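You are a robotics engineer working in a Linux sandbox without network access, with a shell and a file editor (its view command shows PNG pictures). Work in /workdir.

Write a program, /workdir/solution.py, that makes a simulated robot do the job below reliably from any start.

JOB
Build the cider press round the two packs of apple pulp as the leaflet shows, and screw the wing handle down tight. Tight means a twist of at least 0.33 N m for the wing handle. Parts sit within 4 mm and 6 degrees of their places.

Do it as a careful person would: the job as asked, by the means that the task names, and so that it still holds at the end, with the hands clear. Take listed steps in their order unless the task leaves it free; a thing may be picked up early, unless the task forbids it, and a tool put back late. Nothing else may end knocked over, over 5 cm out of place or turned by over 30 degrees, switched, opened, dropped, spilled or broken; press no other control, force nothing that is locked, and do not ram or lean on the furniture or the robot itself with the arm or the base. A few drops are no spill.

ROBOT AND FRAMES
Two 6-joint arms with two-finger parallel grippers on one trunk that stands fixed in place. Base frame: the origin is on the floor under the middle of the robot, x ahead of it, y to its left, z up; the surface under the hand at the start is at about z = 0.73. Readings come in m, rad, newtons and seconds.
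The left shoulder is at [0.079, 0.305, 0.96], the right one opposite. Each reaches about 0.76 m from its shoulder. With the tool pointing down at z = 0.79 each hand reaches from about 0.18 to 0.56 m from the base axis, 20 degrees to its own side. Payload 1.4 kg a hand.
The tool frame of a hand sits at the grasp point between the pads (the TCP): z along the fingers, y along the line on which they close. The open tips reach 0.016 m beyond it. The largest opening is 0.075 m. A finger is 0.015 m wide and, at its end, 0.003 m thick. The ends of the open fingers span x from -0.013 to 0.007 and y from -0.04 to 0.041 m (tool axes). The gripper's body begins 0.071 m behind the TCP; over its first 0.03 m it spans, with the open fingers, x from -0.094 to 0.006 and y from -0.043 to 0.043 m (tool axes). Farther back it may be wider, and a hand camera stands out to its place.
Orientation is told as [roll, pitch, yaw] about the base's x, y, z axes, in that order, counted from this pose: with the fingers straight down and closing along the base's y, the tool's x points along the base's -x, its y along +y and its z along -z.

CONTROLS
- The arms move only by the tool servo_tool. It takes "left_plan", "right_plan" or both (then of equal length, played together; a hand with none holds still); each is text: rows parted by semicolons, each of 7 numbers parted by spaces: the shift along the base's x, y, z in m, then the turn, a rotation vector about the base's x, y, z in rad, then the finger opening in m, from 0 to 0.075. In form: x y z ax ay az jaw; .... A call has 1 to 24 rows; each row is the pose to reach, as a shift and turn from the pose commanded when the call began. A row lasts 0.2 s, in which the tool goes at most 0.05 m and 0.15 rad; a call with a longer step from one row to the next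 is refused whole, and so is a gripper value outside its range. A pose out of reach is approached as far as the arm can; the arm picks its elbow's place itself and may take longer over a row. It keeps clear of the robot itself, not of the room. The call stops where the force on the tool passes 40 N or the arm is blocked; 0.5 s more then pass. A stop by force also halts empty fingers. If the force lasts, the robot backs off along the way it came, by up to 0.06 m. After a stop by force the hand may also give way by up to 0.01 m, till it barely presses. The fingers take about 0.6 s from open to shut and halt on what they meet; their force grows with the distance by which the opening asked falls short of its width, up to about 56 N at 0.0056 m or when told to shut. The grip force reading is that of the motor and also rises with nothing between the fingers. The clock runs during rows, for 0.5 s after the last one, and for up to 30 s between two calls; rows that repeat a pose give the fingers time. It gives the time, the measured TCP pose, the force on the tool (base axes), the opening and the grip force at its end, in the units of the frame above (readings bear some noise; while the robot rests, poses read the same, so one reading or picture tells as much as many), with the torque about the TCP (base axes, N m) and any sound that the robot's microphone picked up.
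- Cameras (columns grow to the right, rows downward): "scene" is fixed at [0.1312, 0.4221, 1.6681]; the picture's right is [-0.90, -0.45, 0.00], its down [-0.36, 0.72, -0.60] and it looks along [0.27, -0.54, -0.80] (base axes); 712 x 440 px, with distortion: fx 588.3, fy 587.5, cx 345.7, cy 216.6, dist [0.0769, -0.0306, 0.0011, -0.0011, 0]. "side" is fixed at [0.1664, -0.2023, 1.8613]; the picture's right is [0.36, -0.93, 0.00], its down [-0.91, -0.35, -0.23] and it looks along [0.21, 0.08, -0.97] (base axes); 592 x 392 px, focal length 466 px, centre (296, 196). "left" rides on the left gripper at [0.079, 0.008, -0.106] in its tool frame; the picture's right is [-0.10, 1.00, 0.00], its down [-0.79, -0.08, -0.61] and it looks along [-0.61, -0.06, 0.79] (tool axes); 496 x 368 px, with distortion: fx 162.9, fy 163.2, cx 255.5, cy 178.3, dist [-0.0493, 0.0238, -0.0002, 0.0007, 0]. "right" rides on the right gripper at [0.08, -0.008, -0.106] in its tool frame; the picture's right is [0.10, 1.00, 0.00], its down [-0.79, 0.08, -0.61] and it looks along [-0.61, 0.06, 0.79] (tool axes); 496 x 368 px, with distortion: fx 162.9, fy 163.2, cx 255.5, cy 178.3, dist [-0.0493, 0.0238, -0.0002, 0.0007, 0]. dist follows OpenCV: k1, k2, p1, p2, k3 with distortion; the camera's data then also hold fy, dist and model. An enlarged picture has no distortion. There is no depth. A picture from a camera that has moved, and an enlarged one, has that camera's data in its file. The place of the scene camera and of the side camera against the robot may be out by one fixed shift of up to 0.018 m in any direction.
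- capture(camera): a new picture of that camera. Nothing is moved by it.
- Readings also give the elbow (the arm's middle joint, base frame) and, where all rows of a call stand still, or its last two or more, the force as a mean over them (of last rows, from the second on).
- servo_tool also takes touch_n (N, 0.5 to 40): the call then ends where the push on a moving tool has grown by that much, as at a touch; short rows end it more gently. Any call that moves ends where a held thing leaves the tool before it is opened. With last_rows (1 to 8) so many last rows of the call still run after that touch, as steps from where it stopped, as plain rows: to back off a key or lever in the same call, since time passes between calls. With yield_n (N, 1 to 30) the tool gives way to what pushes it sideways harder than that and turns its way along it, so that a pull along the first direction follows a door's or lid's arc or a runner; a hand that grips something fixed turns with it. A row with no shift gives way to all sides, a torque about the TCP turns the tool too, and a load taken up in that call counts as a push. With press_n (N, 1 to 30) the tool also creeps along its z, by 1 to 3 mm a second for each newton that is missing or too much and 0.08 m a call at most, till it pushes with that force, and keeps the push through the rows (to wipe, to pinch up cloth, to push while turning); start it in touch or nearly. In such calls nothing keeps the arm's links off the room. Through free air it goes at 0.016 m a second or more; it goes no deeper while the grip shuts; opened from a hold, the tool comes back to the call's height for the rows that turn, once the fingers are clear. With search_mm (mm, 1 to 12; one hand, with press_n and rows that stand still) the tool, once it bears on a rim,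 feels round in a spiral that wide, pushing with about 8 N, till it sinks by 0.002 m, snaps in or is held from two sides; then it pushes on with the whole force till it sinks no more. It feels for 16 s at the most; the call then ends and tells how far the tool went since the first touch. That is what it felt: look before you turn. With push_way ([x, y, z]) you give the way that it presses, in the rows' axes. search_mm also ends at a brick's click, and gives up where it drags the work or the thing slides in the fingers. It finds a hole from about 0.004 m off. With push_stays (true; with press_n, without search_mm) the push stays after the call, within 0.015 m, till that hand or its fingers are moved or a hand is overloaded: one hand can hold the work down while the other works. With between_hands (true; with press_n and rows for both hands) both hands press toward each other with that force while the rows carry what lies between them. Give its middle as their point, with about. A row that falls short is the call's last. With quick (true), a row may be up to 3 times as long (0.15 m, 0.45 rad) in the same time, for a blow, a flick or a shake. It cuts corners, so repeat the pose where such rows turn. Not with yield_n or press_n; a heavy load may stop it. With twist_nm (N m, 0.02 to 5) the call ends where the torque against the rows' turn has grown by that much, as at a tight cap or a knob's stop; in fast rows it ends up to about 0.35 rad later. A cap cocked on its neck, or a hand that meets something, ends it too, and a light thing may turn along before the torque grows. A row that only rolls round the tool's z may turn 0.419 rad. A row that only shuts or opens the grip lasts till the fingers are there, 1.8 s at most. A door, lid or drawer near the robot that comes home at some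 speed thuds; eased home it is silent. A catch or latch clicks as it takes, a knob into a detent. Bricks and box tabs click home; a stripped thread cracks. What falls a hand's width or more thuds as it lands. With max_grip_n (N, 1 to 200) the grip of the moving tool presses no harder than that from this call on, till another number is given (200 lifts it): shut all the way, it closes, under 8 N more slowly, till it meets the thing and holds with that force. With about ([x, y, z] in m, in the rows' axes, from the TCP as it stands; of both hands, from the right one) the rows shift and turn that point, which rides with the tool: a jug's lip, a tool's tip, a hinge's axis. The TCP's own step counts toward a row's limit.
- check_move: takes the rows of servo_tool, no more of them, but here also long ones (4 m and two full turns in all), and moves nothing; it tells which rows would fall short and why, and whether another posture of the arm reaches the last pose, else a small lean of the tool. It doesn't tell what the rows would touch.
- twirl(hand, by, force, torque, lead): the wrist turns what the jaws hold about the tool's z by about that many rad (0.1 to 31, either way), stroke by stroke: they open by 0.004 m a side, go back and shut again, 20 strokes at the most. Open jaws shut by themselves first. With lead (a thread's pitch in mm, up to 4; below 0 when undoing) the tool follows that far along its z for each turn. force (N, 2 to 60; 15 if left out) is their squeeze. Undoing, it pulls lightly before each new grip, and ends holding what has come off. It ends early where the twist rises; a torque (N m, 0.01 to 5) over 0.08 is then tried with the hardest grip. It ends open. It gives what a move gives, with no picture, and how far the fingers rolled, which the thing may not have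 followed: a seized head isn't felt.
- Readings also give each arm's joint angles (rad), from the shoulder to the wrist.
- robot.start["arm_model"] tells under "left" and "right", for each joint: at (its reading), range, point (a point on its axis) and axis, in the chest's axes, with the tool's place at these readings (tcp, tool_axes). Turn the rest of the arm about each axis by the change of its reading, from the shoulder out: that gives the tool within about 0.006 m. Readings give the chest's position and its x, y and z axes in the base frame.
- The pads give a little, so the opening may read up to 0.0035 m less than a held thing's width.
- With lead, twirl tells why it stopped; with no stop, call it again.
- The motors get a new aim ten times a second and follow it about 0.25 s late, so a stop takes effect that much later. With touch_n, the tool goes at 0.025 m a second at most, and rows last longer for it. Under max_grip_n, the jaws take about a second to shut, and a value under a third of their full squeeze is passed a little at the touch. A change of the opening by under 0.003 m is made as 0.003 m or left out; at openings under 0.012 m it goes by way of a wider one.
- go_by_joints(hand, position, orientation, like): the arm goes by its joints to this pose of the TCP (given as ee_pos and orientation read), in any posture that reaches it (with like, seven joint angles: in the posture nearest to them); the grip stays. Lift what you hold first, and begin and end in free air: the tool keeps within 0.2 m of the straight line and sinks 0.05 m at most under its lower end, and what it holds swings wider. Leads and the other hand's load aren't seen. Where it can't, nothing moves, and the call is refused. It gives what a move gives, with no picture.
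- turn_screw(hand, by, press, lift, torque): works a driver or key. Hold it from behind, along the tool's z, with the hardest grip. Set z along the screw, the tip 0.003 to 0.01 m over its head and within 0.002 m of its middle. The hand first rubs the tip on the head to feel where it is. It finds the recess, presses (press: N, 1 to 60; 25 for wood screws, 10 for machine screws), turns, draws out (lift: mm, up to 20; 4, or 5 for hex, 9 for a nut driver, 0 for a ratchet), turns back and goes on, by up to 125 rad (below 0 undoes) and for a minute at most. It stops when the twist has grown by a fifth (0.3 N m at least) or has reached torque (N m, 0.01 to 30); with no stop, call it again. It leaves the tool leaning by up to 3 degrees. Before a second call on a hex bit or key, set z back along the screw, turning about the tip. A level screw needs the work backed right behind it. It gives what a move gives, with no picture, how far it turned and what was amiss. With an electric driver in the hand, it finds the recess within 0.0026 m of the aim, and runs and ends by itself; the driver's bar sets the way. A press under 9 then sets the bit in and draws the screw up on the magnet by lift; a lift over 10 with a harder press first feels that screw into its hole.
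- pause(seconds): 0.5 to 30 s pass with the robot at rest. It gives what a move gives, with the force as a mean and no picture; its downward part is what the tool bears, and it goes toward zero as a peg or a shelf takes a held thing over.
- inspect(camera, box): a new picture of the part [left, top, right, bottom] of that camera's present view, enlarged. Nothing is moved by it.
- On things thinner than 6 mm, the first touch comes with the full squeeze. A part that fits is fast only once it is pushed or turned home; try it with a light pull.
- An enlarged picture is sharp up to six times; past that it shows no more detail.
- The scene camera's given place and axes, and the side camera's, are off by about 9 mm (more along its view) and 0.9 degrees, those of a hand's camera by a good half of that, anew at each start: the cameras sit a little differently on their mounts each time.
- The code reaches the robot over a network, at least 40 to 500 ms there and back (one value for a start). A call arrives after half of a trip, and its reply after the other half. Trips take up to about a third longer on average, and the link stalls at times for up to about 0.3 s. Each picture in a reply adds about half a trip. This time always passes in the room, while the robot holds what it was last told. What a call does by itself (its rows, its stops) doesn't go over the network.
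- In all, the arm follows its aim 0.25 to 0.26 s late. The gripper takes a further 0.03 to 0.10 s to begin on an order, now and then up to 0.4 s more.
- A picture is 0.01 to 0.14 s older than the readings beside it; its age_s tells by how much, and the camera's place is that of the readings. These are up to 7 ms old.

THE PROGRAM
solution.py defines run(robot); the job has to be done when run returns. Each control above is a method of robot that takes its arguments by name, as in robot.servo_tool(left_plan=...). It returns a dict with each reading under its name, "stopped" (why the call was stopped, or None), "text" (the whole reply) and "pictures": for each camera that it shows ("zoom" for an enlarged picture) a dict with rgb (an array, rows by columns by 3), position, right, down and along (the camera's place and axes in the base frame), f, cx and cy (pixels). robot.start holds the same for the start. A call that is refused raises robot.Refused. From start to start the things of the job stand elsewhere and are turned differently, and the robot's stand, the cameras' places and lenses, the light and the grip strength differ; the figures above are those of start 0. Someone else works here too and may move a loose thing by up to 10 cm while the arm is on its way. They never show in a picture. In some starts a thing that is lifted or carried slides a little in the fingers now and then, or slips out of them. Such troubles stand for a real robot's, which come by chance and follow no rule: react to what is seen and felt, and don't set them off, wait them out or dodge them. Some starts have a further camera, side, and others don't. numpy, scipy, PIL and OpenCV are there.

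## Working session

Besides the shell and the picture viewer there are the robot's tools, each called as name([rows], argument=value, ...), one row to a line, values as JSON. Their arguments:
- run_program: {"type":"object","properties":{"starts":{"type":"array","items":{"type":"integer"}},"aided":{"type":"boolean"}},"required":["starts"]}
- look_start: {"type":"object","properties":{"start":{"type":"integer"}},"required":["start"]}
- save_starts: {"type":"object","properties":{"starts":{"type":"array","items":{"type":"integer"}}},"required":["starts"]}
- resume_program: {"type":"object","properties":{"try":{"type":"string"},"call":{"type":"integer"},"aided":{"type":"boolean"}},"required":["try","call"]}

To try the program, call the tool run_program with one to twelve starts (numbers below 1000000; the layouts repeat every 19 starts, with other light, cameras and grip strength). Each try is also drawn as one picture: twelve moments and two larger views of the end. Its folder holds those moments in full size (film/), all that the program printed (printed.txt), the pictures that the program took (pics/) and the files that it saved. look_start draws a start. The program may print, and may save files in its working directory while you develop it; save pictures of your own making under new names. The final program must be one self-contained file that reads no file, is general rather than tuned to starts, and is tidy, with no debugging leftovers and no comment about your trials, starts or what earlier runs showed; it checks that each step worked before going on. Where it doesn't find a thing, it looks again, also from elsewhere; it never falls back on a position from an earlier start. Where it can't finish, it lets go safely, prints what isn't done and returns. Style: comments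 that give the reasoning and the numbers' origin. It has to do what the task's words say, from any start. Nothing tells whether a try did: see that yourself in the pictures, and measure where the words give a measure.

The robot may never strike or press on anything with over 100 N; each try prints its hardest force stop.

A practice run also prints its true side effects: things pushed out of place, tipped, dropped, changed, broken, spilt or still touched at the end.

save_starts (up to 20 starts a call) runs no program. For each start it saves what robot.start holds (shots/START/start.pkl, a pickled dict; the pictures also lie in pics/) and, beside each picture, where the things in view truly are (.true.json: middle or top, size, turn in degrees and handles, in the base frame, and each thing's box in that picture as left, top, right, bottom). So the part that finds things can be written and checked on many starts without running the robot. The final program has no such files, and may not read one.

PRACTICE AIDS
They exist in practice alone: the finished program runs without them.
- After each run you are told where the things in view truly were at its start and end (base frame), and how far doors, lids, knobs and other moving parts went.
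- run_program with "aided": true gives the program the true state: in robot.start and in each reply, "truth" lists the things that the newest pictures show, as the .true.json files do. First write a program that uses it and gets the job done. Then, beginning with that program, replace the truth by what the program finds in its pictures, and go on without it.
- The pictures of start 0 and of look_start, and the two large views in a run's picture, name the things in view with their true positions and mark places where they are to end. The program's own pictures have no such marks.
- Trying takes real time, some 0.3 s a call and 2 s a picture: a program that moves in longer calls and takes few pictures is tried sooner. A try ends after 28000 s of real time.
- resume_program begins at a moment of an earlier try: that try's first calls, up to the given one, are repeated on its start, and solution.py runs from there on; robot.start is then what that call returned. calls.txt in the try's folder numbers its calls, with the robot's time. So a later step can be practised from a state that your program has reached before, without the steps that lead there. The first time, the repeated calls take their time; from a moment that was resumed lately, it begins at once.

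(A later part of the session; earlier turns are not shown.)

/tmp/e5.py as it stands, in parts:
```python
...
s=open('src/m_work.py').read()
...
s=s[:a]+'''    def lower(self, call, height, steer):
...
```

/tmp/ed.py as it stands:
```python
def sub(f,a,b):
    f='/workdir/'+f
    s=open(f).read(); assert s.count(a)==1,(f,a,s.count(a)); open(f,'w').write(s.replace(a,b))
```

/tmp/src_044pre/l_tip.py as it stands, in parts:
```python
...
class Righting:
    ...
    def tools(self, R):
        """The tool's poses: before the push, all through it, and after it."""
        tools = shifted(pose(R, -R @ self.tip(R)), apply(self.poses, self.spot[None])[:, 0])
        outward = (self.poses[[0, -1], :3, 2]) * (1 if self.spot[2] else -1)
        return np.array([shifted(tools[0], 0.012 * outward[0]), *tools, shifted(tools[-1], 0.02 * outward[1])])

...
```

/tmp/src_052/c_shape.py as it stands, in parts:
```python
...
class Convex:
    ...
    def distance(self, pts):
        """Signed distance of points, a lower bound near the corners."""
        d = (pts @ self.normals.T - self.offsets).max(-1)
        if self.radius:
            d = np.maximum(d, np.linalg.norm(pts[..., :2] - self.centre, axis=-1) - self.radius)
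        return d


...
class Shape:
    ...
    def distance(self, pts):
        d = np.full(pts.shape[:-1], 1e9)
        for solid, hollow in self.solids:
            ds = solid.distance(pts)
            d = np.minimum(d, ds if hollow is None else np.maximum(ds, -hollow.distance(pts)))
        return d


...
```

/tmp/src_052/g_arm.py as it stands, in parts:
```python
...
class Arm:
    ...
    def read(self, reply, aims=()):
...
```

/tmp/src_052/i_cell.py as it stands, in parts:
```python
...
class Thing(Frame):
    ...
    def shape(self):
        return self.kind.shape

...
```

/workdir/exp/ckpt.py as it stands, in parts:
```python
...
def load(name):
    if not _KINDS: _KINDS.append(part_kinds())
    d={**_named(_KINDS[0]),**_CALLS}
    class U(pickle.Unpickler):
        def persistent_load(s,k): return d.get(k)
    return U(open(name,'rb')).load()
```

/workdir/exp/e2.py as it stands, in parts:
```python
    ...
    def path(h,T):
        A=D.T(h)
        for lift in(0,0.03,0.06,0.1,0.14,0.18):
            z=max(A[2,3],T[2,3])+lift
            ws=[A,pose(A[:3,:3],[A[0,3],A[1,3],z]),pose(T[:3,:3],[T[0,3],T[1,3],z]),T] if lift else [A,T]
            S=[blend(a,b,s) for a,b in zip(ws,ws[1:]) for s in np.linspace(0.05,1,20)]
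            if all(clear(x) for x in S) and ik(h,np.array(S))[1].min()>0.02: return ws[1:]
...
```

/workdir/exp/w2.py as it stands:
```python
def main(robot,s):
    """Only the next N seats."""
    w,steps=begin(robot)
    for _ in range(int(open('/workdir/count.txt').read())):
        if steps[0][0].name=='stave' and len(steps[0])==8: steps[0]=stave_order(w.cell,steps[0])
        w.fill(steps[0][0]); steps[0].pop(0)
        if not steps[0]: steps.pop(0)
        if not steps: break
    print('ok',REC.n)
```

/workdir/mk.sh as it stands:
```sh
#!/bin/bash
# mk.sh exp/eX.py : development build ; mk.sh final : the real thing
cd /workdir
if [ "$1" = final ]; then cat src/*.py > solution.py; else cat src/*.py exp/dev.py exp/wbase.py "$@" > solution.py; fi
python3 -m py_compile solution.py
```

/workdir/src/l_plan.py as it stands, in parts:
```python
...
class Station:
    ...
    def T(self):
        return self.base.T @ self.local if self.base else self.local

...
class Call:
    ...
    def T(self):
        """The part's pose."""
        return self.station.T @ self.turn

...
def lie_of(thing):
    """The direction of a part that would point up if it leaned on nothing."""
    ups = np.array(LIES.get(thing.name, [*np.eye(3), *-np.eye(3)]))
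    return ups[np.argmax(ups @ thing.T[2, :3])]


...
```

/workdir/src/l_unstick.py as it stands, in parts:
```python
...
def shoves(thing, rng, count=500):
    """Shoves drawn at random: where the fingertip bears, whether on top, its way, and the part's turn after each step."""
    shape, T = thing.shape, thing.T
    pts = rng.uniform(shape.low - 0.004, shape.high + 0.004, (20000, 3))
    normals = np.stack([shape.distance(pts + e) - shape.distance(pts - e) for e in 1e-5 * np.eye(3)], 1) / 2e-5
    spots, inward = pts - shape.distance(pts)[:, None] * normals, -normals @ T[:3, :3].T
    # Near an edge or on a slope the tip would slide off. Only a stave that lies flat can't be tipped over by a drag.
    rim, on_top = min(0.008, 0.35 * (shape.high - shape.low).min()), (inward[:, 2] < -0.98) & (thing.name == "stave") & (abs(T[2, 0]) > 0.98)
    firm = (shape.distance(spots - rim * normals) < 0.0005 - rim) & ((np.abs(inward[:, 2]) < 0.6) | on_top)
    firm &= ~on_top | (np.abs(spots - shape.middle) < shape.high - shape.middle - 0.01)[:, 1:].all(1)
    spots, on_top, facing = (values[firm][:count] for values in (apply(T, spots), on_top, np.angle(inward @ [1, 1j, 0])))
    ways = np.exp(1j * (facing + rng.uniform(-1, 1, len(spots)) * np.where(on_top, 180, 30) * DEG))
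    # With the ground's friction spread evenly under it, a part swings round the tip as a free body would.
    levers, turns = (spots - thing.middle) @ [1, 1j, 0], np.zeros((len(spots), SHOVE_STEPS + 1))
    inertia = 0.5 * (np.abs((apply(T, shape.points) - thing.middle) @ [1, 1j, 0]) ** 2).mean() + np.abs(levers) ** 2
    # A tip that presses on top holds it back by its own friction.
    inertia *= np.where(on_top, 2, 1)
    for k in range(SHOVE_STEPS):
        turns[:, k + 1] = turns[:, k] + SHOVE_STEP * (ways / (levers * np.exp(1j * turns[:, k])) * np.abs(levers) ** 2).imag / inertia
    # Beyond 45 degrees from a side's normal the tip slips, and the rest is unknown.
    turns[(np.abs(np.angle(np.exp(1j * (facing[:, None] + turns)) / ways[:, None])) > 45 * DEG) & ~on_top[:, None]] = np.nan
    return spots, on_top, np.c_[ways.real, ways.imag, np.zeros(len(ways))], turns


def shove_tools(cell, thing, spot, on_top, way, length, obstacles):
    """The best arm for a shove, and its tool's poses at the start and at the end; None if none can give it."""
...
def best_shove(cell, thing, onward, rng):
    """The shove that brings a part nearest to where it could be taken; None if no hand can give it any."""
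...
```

View /workdir/runs/055_start88/film.png

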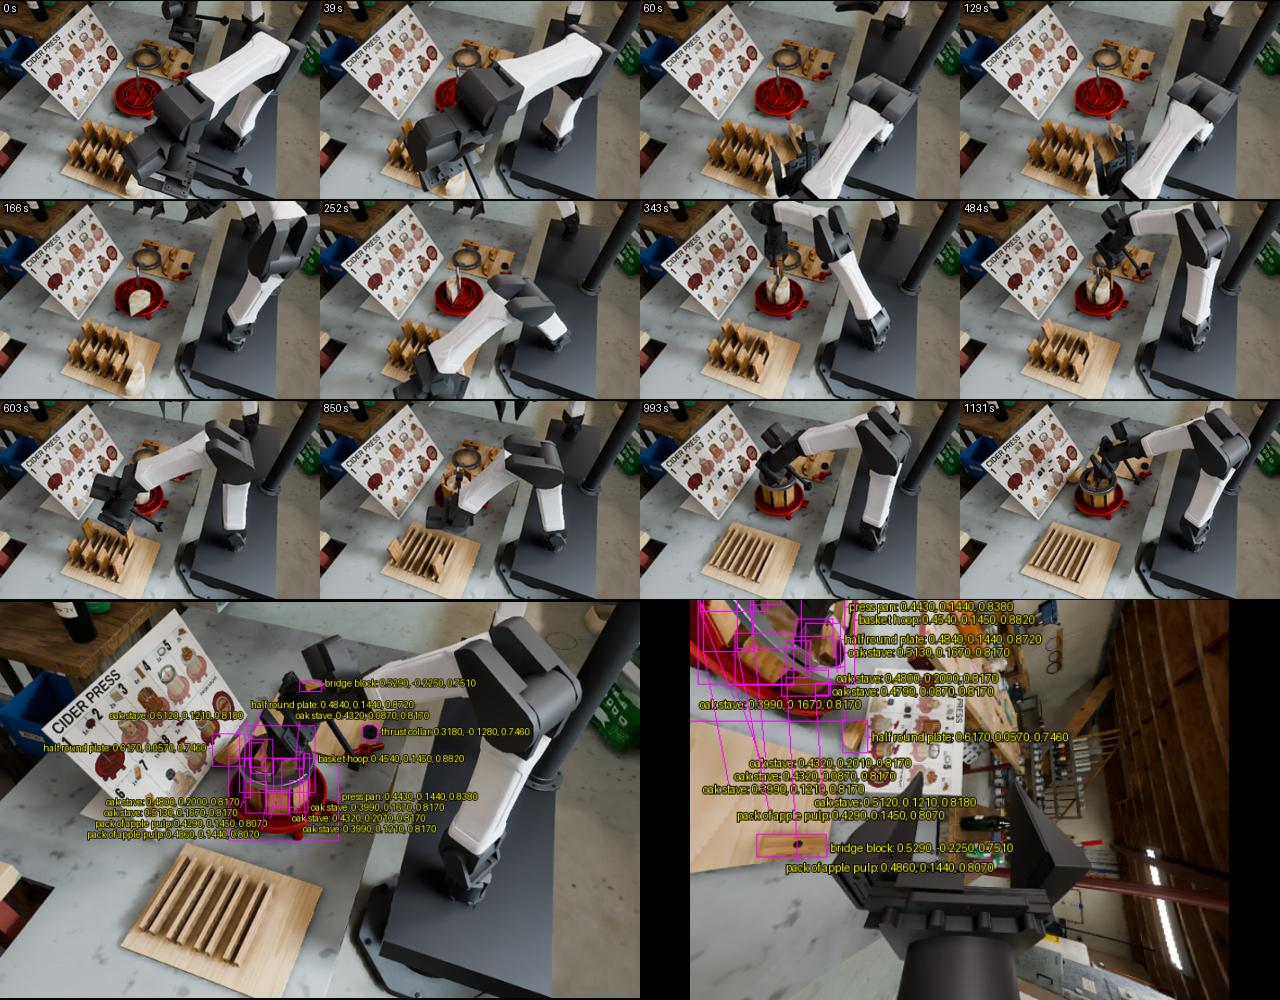

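```bash
cd /workdir && cp -r src /tmp/src_055 && cat > /tmp/e1.py <<'E'
exec(open('/tmp/ed.py').read())
sub('src/l_unstick.py','''    # Near an edge or on a slope the tip would slide off. Only a stave that lies flat can't be tipped over by a drag.
    rim, on_top = min(0.008, 0.35 * (shape.high - shape.low).min()), (inward[:, 2] < -0.98) & (thing.name == "stave") & (abs(T[2, 0]) > 0.98)
    firm = (shape.distance(spots - rim * normals) < 0.0005 - rim) & ((np.abs(inward[:, 2]) < 0.6) | on_top)
''','''    # Only a stave that lies flat can't be tipped over by a drag.
    on_top = (inward[:, 2] < -0.98) & (thing.name == "stave") & (abs(T[2, 0]) > 0.98)
    # On a slope or near an edge the tip would slide off.
    firm, rim = (np.abs(inward[:, 2]) < 0.6) | on_top, 0.008 if thing.name in ("pack", "block") else 0.0045
    for tangent in np.cross(normals, np.vstack([np.eye(3), -np.eye(3)])[:, None]):
        firm &= np.abs(shape.distance(spots + rim * tangent)) < 0.0008 + thing.kind.rough / 2
''')
E
python3 /tmp/e1.py; cat dm/model.py | head -30; cat dm/s5.py; cat > /tmp/o3.py <<'E'
import sys,time,pickle; sys.path.insert(0,'/workdir/dm')
from model import *
w,steps=load('runs/052_start88/ck618.pkl')[:2]; c=w.cell; th=[t for t in c.things if t.name=='plate' and not t.fitted][0]
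onward=dict(zip(c.arms.values(),pickle.load(open('/tmp/onward88.pkl','rb'))))
obstacles=c.obstacles(skip=[th]); up=lie_of(th)
spots,on_top,ways,turns=shoves(th,np.random.default_rng(0)); print(len(spots)); print(np.round(spots.min(0),3),np.round(spots.max(0),3))
n=0
for k in range(0,len(spots),5):
    h=shove_tools(c,th,spots[k],False,ways[k],0.015,obstacles)
    if h: n+=1; print(k,np.round(spots[k],3),np.round(ways[k],2),h[0].hand)
print(n)
t=time.time(); s=best_shove(c,th,onward,np.random.default_rng(0)); print(s and (np.round(s.tools[:,:3,3],3),np.round(s.end[:3,3],3)),time.time()-t)
E
export OMP_NUM_THREADS=1; python3 /tmp/o3.py
```

```text
# my own rough drop model, built from my own shapes
import sys,time; sys.path.insert(0,'/workdir')
from devlib import *
import mujoco
from scipy.spatial import HalfspaceIntersection
from scipy.optimize import linprog
def verts(s):
    A,b=s.normals,s.offsets
    r=linprog([0,0,0,-1],A_ub=np.c_[A,np.linalg.norm(A,axis=1)],b_ub=b,bounds=[(None,None)]*4)
    return HalfspaceIntersection(np.c_[A,-b],r.x[:3]).intersections
def ring(r0,r1,z0,z1,n=20):
    a=np.linspace(0,2*math.pi,n+1)
    return [np.array([[r*math.cos(t),r*math.sin(t),z] for r in (r0,r1) for t in (a[k],a[k+1]) for z in (z0,z1)]) for k in range(n)]
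_P={}
def pieces(name,shape):
    key=name if name not in ('board','rack') else id(shape)
    if key in _P: return _P[key]
    out=[]
    for s,h in shape.solids:
        if s.radius:
            z0,z1=-s.offsets[0],s.offsets[1]
            if h is not None and h.radius>0.02:
                out+=ring(h.radius,s.radius,max(z0,-h.offsets[0]),z1)
                if -h.offsets[0]>z0: out.append((s.radius,z0,-h.offsets[0],s.centre))
            else: out.append((s.radius,z0,z1,s.centre))
        else: out.append(verts(s))
    _P[key]=out; return out
def f(v): return ' '.join('%.6f'%x for x in np.ravel(v))
def quat(T): q=Rotation.from_matrix(T[:3,:3]).as_quat(); return f(np.r_[q[3],q[:3]])
def build(c,moving,mu=0.6,A="",B=""):
# shove until solvable, in my own model.  s5.py tag ids...
import sys; sys.path.insert(0,'/workdir/dm')
from model import *
import model, s4
def solvable(c,th,seat):
    if best_righting(c,th)[0]<np.inf: return 'right'
    if on_flat_side(th) or prospect(c,th,th.T,{a:0 for a in c.arms.values()})==np.inf: return None
    cost,legs=best_way(c,[th],seat)
    if not legs and fallen(th) and best_tumble(c,th)[1]: return 'tumble'
    return '%d legs %.1f'%(len(legs),cost) if legs else None
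s4.solvable=solvable
def simulate(c,th,tools,rng):
    g='';A=''
    for side in (1,-1):
        for j,(s,_) in enumerate(FINGERS[side].solids):
            A+='<mesh name="f%d_%d" vertex="%s"/>'%(side+1,j,f(verts(s))); g+='<geom type="mesh" mesh="f%d_%d" friction="0.9 .005 .0001" contype="2" conaffinity="2" density="20000"/>'%(side+1,j)
    T0=shifted(tools[0],rng.normal(size=3)*[.0015,.0015,.001]); R=T0[:3,:3]
    J=''.join('<joint type="slide" axis="%s" stiffness="500" damping="60"/>'%f(e) for e in R)
    m=build(c,[th],rng.uniform(.4,.6),A,'<body name="hand" gravcomp="1" pos="%s" quat="%s">%s%s</body>'%(f(T0[:3,3]),quat(T0),J,g))
    d=mujoco.MjData(m); out=tools[2]+(tools[0]-tools[1])
    def go(a,b,n,guard=False):
        for s in np.linspace(0,1,n):
            m.qpos_spring[7:]=(a+(b-a)*s)[:3,3]-tools[0][:3,3]; mujoco.mj_step(m,d,10)
            if guard and norm(d.qpos[7:]-m.qpos_spring[7:])>0.016: break
        return a+(b-a)*s
    go(tools[0],tools[1],40); e=go(tools[1],tools[2],150,True); b=e.copy(); b[:3,3]-=0.012*unit(tools[2][:3,3]-tools[1][:3,3]); go(e,b,20); go(b,shifted(b,0.08*UP),60); mujoco.mj_step(m,d,500)
    q=d.qpos[3:7]; return pose(Rotation.from_quat(np.r_[q[1:],q[0]]).as_matrix(),d.qpos[:3].copy())
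def tell(th,T): return '%s %d %s'%(np.round(apply(T,th.shape.middle),3),wrap(math.atan2(T[1,2],T[0,2]),math.pi)/DEG,np.round(T[2,:3],1))
if __name__=='__main__':
    D,_=s4.sample(sys.argv[1]); V=os.environ.get('V')
    for i in map(int,sys.argv[2:]):
        t0=time.time(); c,th,seat=s4.scene(D[i],True) or s4.scene(D[i]); rng=np.random.default_rng(i); r=None; trace=[th.T]; pushes=[]
        onward=outlets(c,th)
        for k in range(9):
            if th.middle[2]<0.6: r='FLOOR'; break
            if (r:=solvable(c,th,seat)) or k==8: break
            if not (p:=best_shove(c,th,onward,rng)): r='FAIL stuck'; break
            arm,tools,end=p.arm,np.array([shifted(p.tools[0],0.03*UP),*p.tools]),p.end
            if p.press: tools[1,2,3]-=0.009; tools[2,2,3]-=0.005
            th.local=simulate(c,th,tools,rng); trace.append(th.T); pushes.append(tools)
            if V: print('   ',arm.hand,p.press,'len',mm(norm((tools[2]-tools[1])[:3,3])),'want',tell(th,end),'got',tell(th,th.T),'%.0fs'%(time.time()-t0),flush=True)
        pickle.dump((trace,pushes),open('dm/trace_%d.pkl'%i,'wb'))
        print(i,s4.where(D[i]),'|',r or 'FAIL','after',k,'%.0fs'%(time.time()-t0),flush=True)
500
[0.59  0.01  0.732] [0.638 0.105 0.769]
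0 [0.591 0.036 0.748] [ 1.   -0.03  0.  ] right
20 [0.614 0.077 0.768] [ 1.   -0.09  0.  ] right
40 [0.595 0.034 0.755] [ 1.   -0.03  0.  ] right
80 [0.591 0.034 0.749] [ 0.98 -0.19  0.  ] right
90 [0.596 0.068 0.744] [ 0.91 -0.41  0.  ] right
95 [0.596 0.02  0.749] [0.61 0.79 0.  ] left
105 [0.609 0.056 0.768] [1.   0.08 0.  ] right
120 [0.596 0.017 0.753] [0.44 0.9  0.  ] left
125 [0.604 0.08  0.753] [0.97 0.24 0.  ] left
130 [0.597 0.015 0.756] [0.73 0.68 0.  ] left
135 [0.605 0.074 0.756] [ 0.99 -0.14  0.  ] right
140 [0.608 0.069 0.762] [ 0.94 -0.35  0.  ] right
145 [0.629 0.092 0.761] [-1.   -0.03  0.  ] left
150 [0.595 0.045 0.75 ] [ 1.   -0.07  0.  ] right
160 [0.598 0.012 0.76 ] [0.29 0.96 0.  ] right
165 [0.605 0.052 0.764] [1.   0.02 0.  ] right
170 [0.622 0.064 0.76 ] [-0.8   0.59  0.  ] right
185 [0.593 0.044 0.748] [ 0.76 -0.65  0.  ] right
195 [0.607 0.013 0.756] [-0.84  0.54  0.  ] right
215 [0.596 0.037 0.756] [ 0.76 -0.65  0.  ] right
220 [0.615 0.04  0.759] [-0.74  0.67  0.  ] right
225 [0.62  0.051 0.762] [-0.97  0.22  0.  ] right
230 [0.601 0.013 0.755] [0.47 0.88 0.  ] right
235 [0.597 0.043 0.755] [ 0.9  -0.45  0.  ] right
245 [0.599 0.035 0.76 ] [ 0.99 -0.1   0.  ] right
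260 [0.608 0.02  0.755] [-0.91  0.42  0.  ] right
265 [0.595 0.021 0.76 ] [ 0.99 -0.14  0.  ] right
270 [0.619 0.1   0.766] [ 0.96 -0.28  0.  ] left
285 [0.61  0.061 0.768] [ 0.97 -0.25  0.  ] right
305 [0.611 0.036 0.755] [-1.    0.08  0.  ] right
315 [0.61  0.019 0.758] [-0.83  0.55  0.  ] right
325 [0.612 0.034 0.756] [-0.93  0.37  0.  ] right
330 [0.593 0.041 0.749] [ 0.97 -0.25  0.  ] right
350 [0.614 0.082 0.766] [1.   0.06 0.  ] left
355 [0.594 0.031 0.754] [ 0.98 -0.2   0.  ] right
390 [0.596 0.061 0.748] [ 0.99 -0.11  0.  ] right
405 [0.615 0.04  0.759] [-0.81  0.59  0.  ] right
415 [0.6   0.08  0.746] [ 0.84 -0.54  0.  ] right
435 [0.622 0.024 0.741] [0.07 1.   0.  ] right
440 [0.603 0.053 0.76 ] [ 0.91 -0.42  0.  ] right
445 [0.591 0.027 0.746] [0.88 0.47 0.  ] right
450 [0.607 0.095 0.747] [-0.11 -0.99  0.  ] left
455 [0.597 0.016 0.755] [0.36 0.93 0.  ] right
475 [0.599 0.069 0.748] [ 0.98 -0.22  0.  ] right
485 [0.604 0.074 0.754] [1.   0.01 0.  ] right
490 [0.596 0.017 0.753] [0.55 0.84 0.  ] left
495 [0.622 0.062 0.762] [-0.82  0.57  0.  ] right
47
(array([[0.619, 0.003, 0.777],
       [0.564, 0.024, 0.777]]), array([0.603, 0.057, 0.78 ])) 6.603537559509277
```

```bash
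cd /workdir && cat dm/r_new0.txt dm/r_new1.txt | wc -l; cat dm/r_new0.txt dm/r_new1.txt | grep -i -E 'FAIL|none' | cut -c1-130 | sort -k2,2 | head -90; cat dm/s4.py | head -40
```

```text
450
3 76_166_stave [ 0.596 -0.11   0.763] up [0.86 0.05 0.51] table | FAIL 9s
5 76_166_stave [ 0.598 -0.137  0.773] up [0.74 0.19 0.64] table | FAIL 8s
44 76_310_stave [ 0.545 -0.111  0.771] up [ 0.77 -0.07  0.63] table | FAIL 11s
55 76_345_stave [ 0.653 -0.203  0.736] up [1. 0. 0.] table | FAIL 12s
62 76_379_stave [0.7   0.037 0.74 ] up [-1.   -0.02 -0.07] table | FAIL 8s
81 76_57_pack [ 0.402 -0.13   0.75 ] up [-1.   -0.07 -0.  ] table | FAIL 61s
87 76_57_pack [ 0.623 -0.099  0.75 ] up [-1.   -0.07  0.  ] table | FAIL 24s
88 76_57_pack [ 0.62  -0.086  0.754] up [-0.99 -0.13  0.1 ] table | FAIL 24s
94 76_91_pack [ 0.317 -0.176  0.75 ] up [-0.99  0.14  0.  ] table | FAIL 9s
95 76_91_pack [ 0.325 -0.199  0.75 ] up [-1.    0.09 -0.  ] table | FAIL 11s
108 77_131_pack [0.28 0.08 0.75] up [-1.   -0.01  0.  ] table | FAIL 7s
144 77_269_stave [0.498 0.103 0.768] up [0.82 0.19 0.54] table | FAIL 8s
197 77_429_hoop [ 0.447 -0.229  0.758] up [ 0.32 -0.06 -0.95] board | FAIL 5s
205 77_458_plate [ 0.558 -0.111  0.745] up [-0.84 -0.   -0.54] table | FAIL 14s
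216 77_490_plate [ 0.309 -0.098  0.745] up [-0.84  0.   -0.54] table | FAIL 7s
228 77_551_block [ 0.582 -0.1    0.742] up [-0.  0.  1.] table | FAIL 1s
230 77_56_pack [0.365 0.194 0.787] up [ 0.48 -0.    0.88] rack | FAIL 10s
236 77_56_pack [0.273 0.072 0.75 ] up [-1.   0.1 -0. ] table | FAIL 16s
238 77_56_pack [ 0.315 -0.141  0.75 ] up [ 1.  0. -0.] table | FAIL 0s
239 77_56_pack [ 0.343 -0.187  0.77 ] up [ 0.88 -0.04  0.48] table | FAIL 0s
259 77_614_wing [0.358 0.117 0.745] up [ 0.  0. -1.] table | FAIL 4s
262 78_58_pack [0.447 0.048 0.749] up [-0.99 -0.14  0.  ] table | FAIL 15s
277 78_94_pack [0.363 0.023 0.75 ] up [-1.    0.08 -0.  ] table | FAIL 8s
297 79_196_stave [0.654 0.033 0.777] up [-0.62  0.    0.78] table | FAIL 9s
358 79_389_stave [0.57  0.115 0.772] up [0.76 0.26 0.6 ] table | FAIL 4s
366 79_419_hoop [ 0.57  -0.147  0.754] up [ 0.02  0.05 -1.  ] board | FAIL 5s
376 79_450_plate [ 0.492 -0.107  0.75 ] up [-0.9  -0.28 -0.34] table | FAIL 14s
377 79_450_plate [0.514 0.041 0.884] up [-0.54 -0.53 -0.65] pan r35 | FAIL 13s
399 79_515_block [0.497 0.018 0.902] up [0. 0. 1.] pan r29 | FAIL 2s
427 79_573_wing [ 0.394 -0.139  0.752] up [-0. -0. -1.] board | FAIL 4s
1293 80_420_stave [0.65  0.153 0.735] up [1. 0. 0.] table | FAIL 5s
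1326 80_55_pack [0.364 0.163 0.75 ] up [-0.99 -0.1  -0.  ] table | FAIL 10s
1332 80_562_stave [0.536 0.225 0.75 ] up [ 0.85  0.52 -0.08] table | FAIL 5s
1357 80_631_hoop [ 0.62  -0.178  0.754] up [ 0.    0.06 -1.  ] board | FAIL 3s
1384 80_787_block [ 0.599 -0.108  0.742] up [-0. -0.  1.] table | FAIL 1s
1415 81_154_stave [0.601 0.029 0.763] up [ 0.86  0.04 -0.51] table | FAIL 6s
1472 81_364_stave [0.608 0.082 0.735] up [-1. -0.  0.] table | FAIL 5s
1497 81_438_hoop [ 0.554 -0.202  0.754] up [ 0.   -0.06 -1.  ] board | FAIL 4s
1516 81_502_plate [ 0.457 -0.178  0.752] up [-0.77  0.17 -0.62] board | FAIL 5s
1531 81_54_pack [0.347 0.146 0.75 ] up [-0.99 -0.14  0.  ] table | FAIL 10s
1562 81_93_pack [0.336 0.266 0.757] up [ 0.99 -0.1  -0.05] table | FAIL 0s
1566 81_93_pack [0.446 0.18  0.752] up [-0.94  0.33  0.  ] table | FAIL 5s
442 82_54_pack [0.434 0.315 0.75 ] up [-0.99  0.14  0.  ] table | FAIL 14s
448 82_54_pack [0.603 0.212 0.808] up [ 0.89 -0.08  0.45] pan r56 | FAIL 0s
450 82_89_pack [0.437 0.319 0.75 ] up [-0.99  0.14  0.  ] table | FAIL 7s
453 82_89_pack [0.384 0.371 0.757] up [1. 0. 0.] rack | FAIL 0s
457 82_89_pack [0.366 0.323 0.749] up [-0.99 -0.14 -0.  ] table | FAIL 7s
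532 83_398_stave [0.478 0.278 0.74 ] up [ 0.99  0.13 -0.04] table | FAIL 10s
546 83_425_hoop [ 0.512 -0.072  0.754] up [-0.    0.05 -1.  ] board | FAIL 4s
556 83_458_plate [0.586 0.017 0.748] up [ 0.84  0.   -0.54] table | FAIL 11s
557 83_458_plate [0.612 0.061 0.749] up [ 0. -0.  1.] table | FAIL 5s
584 83_56_pack [0.416 0.267 0.774] up [-0.76  0.24  0.61] table | FAIL 13s
585 83_56_pack [0.45  0.294 0.755] up [-0.86  0.51  0.04] table | FAIL 13s
587 83_56_pack [0.526 0.285 0.775] up [-0.76 -0.6   0.23] table | FAIL 13s
613 83_90_pack [0.313 0.26  0.749] up [-0.99 -0.14 -0.  ] table | FAIL 7s
618 83_90_pack [0.315 0.038 0.75 ] up [-0.99  0.12  0.  ] table | FAIL 17s
651 84_247_stave [ 0.595 -0.111  0.75 ] up [0.61 0.8  0.  ] table | FAIL 7s
666 84_287_stave [ 0.638 -0.125  0.76 ] up [ 0.9  -0.06 -0.43] table | FAIL 8s
674 84_370_stave [ 0.619 -0.11   0.736] up [ 1. -0.  0.] table | FAIL 7s
677 84_370_stave [ 0.655 -0.177  0.736] up [-1. -0.  0.] table | FAIL 7s
706 84_467_hoop [ 0.572 -0.423  0.758] up [ 0.02 -0.   -1.  ] board | FAIL 4s
727 84_556_plate [ 0.429 -0.321  0.751] up [ 0.52  0.   -0.86] table | FAIL 6s
736 84_589_block [ 0.552 -0.352  0.748] up [-0.02  0.33 -0.95] table | FAIL 2s
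737 84_589_block [ 0.546 -0.301  0.787] up [-0.  0.  1.] pan r101 | FAIL 1s
738 84_589_block [ 0.527 -0.247  0.899] up [-0.    0.84  0.54] pan r44 | FAIL 3s
740 84_59_pack [ 0.385 -0.091  0.75 ] up [-0.99  0.17  0.  ] table | FAIL 10s
741 84_59_pack [ 0.437 -0.043  0.765] up [ 0.91 -0.    0.42] table | FAIL 0s
747 84_59_pack [ 0.691 -0.462  0.75 ] up [-1.    0.09 -0.02] table | FAIL 13s
748 84_59_pack [ 0.673 -0.338  0.771] up [-0.81 -0.15  0.56] table | FAIL 10s
759 84_622_collar [ 0.505 -0.165  0.881] up [ 0.06 -0.43 -0.9 ] pan r42 | FAIL 3s
773 84_98_pack [ 0.335 -0.075  0.75 ] up [-0.99 -0.17 -0.  ] table | FAIL 18s
809 85_198_stave [ 0.621 -0.034  0.736] up [-1. -0. -0.] table | FAIL 5s
816 85_227_stave [0.527 0.18  0.783] up [ 1.  0. -0.] pan r72 | FAIL 6s
844 85_326_stave [0.658 0.186 0.748] up [-0.74  0.67  0.  ] table | FAIL 5s
846 85_326_stave [0.631 0.257 0.756] up [-0.04 -1.    0.09] table | FAIL 5s
867 85_389_hoop [ 0.597 -0.084  0.754] up [ 0.   -0.05 -1.  ] board | FAIL 3s
875 85_419_plate [ 0.592 -0.035  0.746] up [-0.85 -0.01 -0.53] table | FAIL 9s
891 85_56_pack [0.367 0.232 0.755] up [ 1.    0.06 -0.04] table | FAIL 0s
894 85_56_pack [0.38  0.252 0.755] up [0.99 0.03 0.11] table | FAIL 0s
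917 85_713_collar [ 0.449 -0.     0.737] up [ 0. -0.  1.] table | FAIL 1s
925 85_747_wing [ 0.491 -0.011  0.745] up [-0. -0.  1.] table | FAIL 2s
928 85_747_wing [0.508 0.074 0.881] up [-0.    0.04  1.  ] pan r36 | FAIL 2s
930 85_96_pack [0.394 0.4   0.758] up [-0.97  0.23 -0.  ] rack | FAIL 5s
931 85_96_pack [0.341 0.447 0.757] up [ 0.99  0.07 -0.1 ] table | FAIL 0s
933 85_96_pack [0.362 0.177 0.771] up [ 0.83 -0.   -0.56] table | FAIL 0s
935 85_96_pack [0.389 0.197 0.752] up [-0.94  0.33  0.  ] table | FAIL 5s
937 85_96_pack [0.393 0.189 0.751] up [-0.96  0.29  0.  ] table | FAIL 5s
958 86_170_stave [ 0.629 -0.365  0.762] up [ 0.88  0.08 -0.47] table | FAIL 6s
961 86_206_stave [ 0.577 -0.07   0.736] up [-1.  0. -0.] table | FAIL 5s
962 86_206_stave [ 0.577 -0.08   0.736] up [-1.  0. -0.] table | FAIL 5s
# planner on the fallen poses.  s4.py tag part/of [only failures of file]
import sys; sys.path.insert(0,'/workdir/dm')
from model import *
QUOTA={'stave':150,'pack':130,'hoop':36,'plate':50,'block':24,'collar':24,'wing':36}
def sample(tag):
    D=pickle.load(open('dm/drops_%s.pkl'%tag,'rb')); rng=np.random.default_rng(0); ids=[]
    for name,n in QUOTA.items():
        k=[i for i,d in enumerate(D) if d[1]==name]; ids+=list(rng.choice(k,min(n,len(k)),replace=False))
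    return D,sorted(map(int,ids))
def scene(d,late=False):
    p,name,T,F=d; c,seat,(a,b)=load(p); th=a.station.thing; th.parent,th.local=None,F
    if late:
        w,steps=load('runs/043_start%s/ck%s.pkl'%tuple(p.split('_')[1:3])); seats=steps[0]
        others=[t for t in c.things if t.name==name and not t.fitted and t is not th]
        if not others: return None
        for t,s in zip(others,seats): t.parent,t.local,t.fitted=None,c.pan.T@s.local,True
        seat=seats[-1]
    return c,th,seat
def solvable(c,th,seat):
    if on_flat_side(th):
        return 'right' if best_righting(c,th)[0]<np.inf else None
    cost,legs=best_way(c,[th],seat)
    return '%d legs %.1f'%(len(legs),cost) if legs else None
def judge(d):
    c,th,seat=scene(d)
    if th.middle[2]<0.6: return 'FLOOR'
    if r:=solvable(c,th,seat): return r
    if (s:=scene(d,True)) and (r:=solvable(*s)): return 'late '+r
    return 'FAIL'
def where(d):
    c,th,seat=scene(d); r=norm(apply(inv(c.pan.T),th.middle)[:2])
    on=[b.name for b in c.boards() if (np.abs(apply(inv(b.T),th.middle))<b.shape.high)[:2].all()]
    return '%s %s up %s %s'%(d[0][7:-4],np.round(th.middle,3),np.round(th.T[2,:3],2),'pan r%.0f'%(r*1000) if r<0.115 else ''.join(on) or 'table')
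if __name__=='__main__':
    tag=sys.argv[1]; part,of=map(int,sys.argv[2].split('/')); D,ids=sample(tag)
    if len(sys.argv)>3: ids=[int(l.split()[0]) for l in open(sys.argv[3]) if 'FAIL' in l and (len(sys.argv)<5 or sys.argv[4] in l)]
    for i in ids[part::of]:
        t=time.time(); r=judge(D[i]); print(i,where(D[i]),'|',r,'%.0fs'%(time.time()-t),flush=True)
```

```bash
cd /workdir && ./mk.sh exp/w2.py && export OMP_NUM_THREADS=1 && (V=1 nohup python3 dm/s5.py new 228 1384 736 917 925 557 205 216 556 875 376 1357 3 55 674 > /tmp/s5a.txt 2>&1 &) ; sleep 2
```

```text
(no output)
```

resume_program(try="052_start88", call=618)

```text
start 88: the program ran to its end; ended at 1366 s after 105 calls; force stops 0; side effects: none; picture: runs/056_start88/film.png
truly, at the start (base frame, m): press pan middle [0.443, 0.144, 0.838], turned -90.0 degrees; oak stave middle [0.563, 0.474, 0.796], turned -91.0 degrees; oak stave middle [0.561, 0.384, 0.796], turned -91.0 degrees; oak stave middle [0.508, 0.474, 0.796], turned -91.0 degrees; oak stave middle [0.506, 0.384, 0.796], turned -91.0 degrees; oak stave middle [0.453, 0.475, 0.796], turned -91.0 degrees; oak stave middle [0.451, 0.385, 0.796], turned -91.0 degrees; oak stave middle [0.398, 0.476, 0.796], turned -91.0 degrees; oak stave middle [0.396, 0.386, 0.796], turned -91.0 degrees; pack of apple pulp middle [0.321, 0.492, 0.786], turned 88.0 degrees; half round plate middle [0.401, -0.083, 0.757], turned -91.0 degrees; pack of apple pulp middle [0.305, 0.322, 0.786], turned 134.0 degrees; half round plate middle [0.399, -0.195, 0.757], turned -91.0 degrees; basket hoop middle [0.514, -0.111, 0.759], turned -91.0 degrees; bridge block middle [0.529, -0.225, 0.751], turned -91.0 degrees; thrust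 collar middle [0.318, -0.128, 0.746], turned 92.0 degrees
truly, at the end (base frame, m): press pan middle [0.443, 0.144, 0.838], turned -90.0 degrees; oak stave middle [0.399, 0.167, 0.817], turned 67.0 degrees; oak stave middle [0.48, 0.2, 0.817], turned -23.0 degrees; oak stave middle [0.432, 0.201, 0.817], turned -158.0 degrees; oak stave middle [0.432, 0.087, 0.817], turned 157.0 degrees; oak stave middle [0.513, 0.167, 0.817], turned 112.0 degrees; oak stave middle [0.479, 0.087, 0.817], turned -158.0 degrees; oak stave middle [0.399, 0.121, 0.817], turned 112.0 degrees; oak stave middle [0.512, 0.121, 0.818], turned -113.0 degrees; pack of apple pulp middle [0.429, 0.145, 0.807], turned 90.0 degrees; half round plate middle [0.427, 0.144, 0.872], turned 89.0 degrees; pack of apple pulp middle [0.486, 0.144, 0.807], turned -90.0 degrees; half round plate middle [0.484, 0.144, 0.872], turned -90.0 degrees; basket hoop middle [0.454, 0.145, 0.882], turned -91.0 degrees; bridge block middle [0.529, -0.225, 0.751], turned -91.0 degrees; thrust collar middle [0.318, -0.128, 0.746], turned 92.0 degrees
ok 723
```

```bash
cd /workdir; W=190 ./lg 056_start88 | tail -20; cut -c1-190 /tmp/s5a.txt
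```

```text
618 PLAN none plate [(array([0.616, 0.056, 0.744]), array([-0.84, -0.01, -0.55]))]
618 PLAN push TROUBLE Shove 0.0 None right plate [0.616 0.056 0.744] [-0.84 -0.01 -0.55] tool [ 0.61  0.35 -0.71] by [-54.9  21.7   0. ] want [0.602 0.057 0.745] [  0.13  -0.51 -46.37]
632 TROUBLE over: same moved [ 8.5 10.6 -1.8] up [-0.85  0.   -0.53]
632 TROUBLE pushed to [0.611 0.068 0.744] [-0.85  0.   -0.53] off [-0.45 -0.42 15.33] 1182.0
632 NOT SEATED, rests at [0.611 0.068 0.744] up [-0.85  0.   -0.53]
632 PLAN plate 180 right w13 z6: [0.58 0.03] e36 o22 d0 c0.9 > [ 0.58 -0.  ] e23 o22 d2 c1.2 REST fallen 18s
648 in hand [-2.8 -0.2 -1.2] [ 0.04 -0.22 -0.44] REVISED [0.58 0.  ] e23 o21 d2 c1.1
666 NOT SEATED, rests at [0.592 0.043 0.746] up [0.02 0.   1.  ]
666 PLAN plate 180 left w59 z33: [0.59 0.04] e58 o15 d0 c1.4 > [0.32 0.27] e59 o15 d1 c1.3 REST  11s
692 NOT SEATED, rests at [0.322 0.268 0.748] up [-0.01  0.01  1.  ]
692 PLAN plate 180 left w59 z33: [0.32 0.27] e74 o15 d0 c0.0 > [0.42 0.14] e75 o13 d1 c0.6 SEAT  4s
723 SEATED plate [-1.   0.4 -0.4] [ 0.08  0.45 -0.05] t 1365.0
    right 0.0 len 44.0 want [ 0.572 -0.104  0.742] -3 [0. 0. 1.] got [ 0.564 -0.108  0.742] 34 [ 0. -0.  1.] 25s
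228 77_551_block [ 0.582 -0.1    0.742] up [-0.  0.  1.] table | 1 legs 0.9 after 1 25s
    right 0.0 len 44.0 want [ 0.627 -0.101  0.742] 89 [0. 0. 1.] got [ 0.627 -0.101  0.742] 32 [0. 0. 1.] 30s
1384 80_787_block [ 0.599 -0.108  0.742] up [-0. -0.  1.] table | 1 legs 1.8 after 1 31s
    right 0.0 len 119.0 want [ 0.643 -0.306  0.742] -57 [ 0.  0. -1.] got [ 0.621 -0.319  0.742] 78 [ 0. -0. -1.] 27s
736 84_589_block [ 0.552 -0.352  0.748] up [-0.02  0.33 -0.95] table | 1 legs 0.8 after 1 28s
    right 0.0 len 29.0 want [0.434 0.    0.737] 76 [0. 0. 1.] got [0.434 0.002 0.737] 11 [0. 0. 1.] 65s
917 85_713_collar [ 0.449 -0.     0.737] up [ 0. -0.  1.] table | 1 legs 1.2 after 1 69s
    right 0.0 len 29.0 want [ 0.497 -0.015  0.745] 3 [0. 0. 1.] got [ 0.495 -0.012  0.745] -67 [-0. -0.  1.] 102s
925 85_747_wing [ 0.491 -0.011  0.745] up [-0. -0.  1.] table | 1 legs 0.6 after 1 114s
    right 0.0 len 44.0 want [0.595 0.077 0.749] 69 [0. 0. 1.] got [0.591 0.071 0.749] 5 [0. 0. 1.] 139s
557 83_458_plate [0.612 0.061 0.749] up [ 0. -0.  1.] table | 1 legs 1.9 after 1 141s
```

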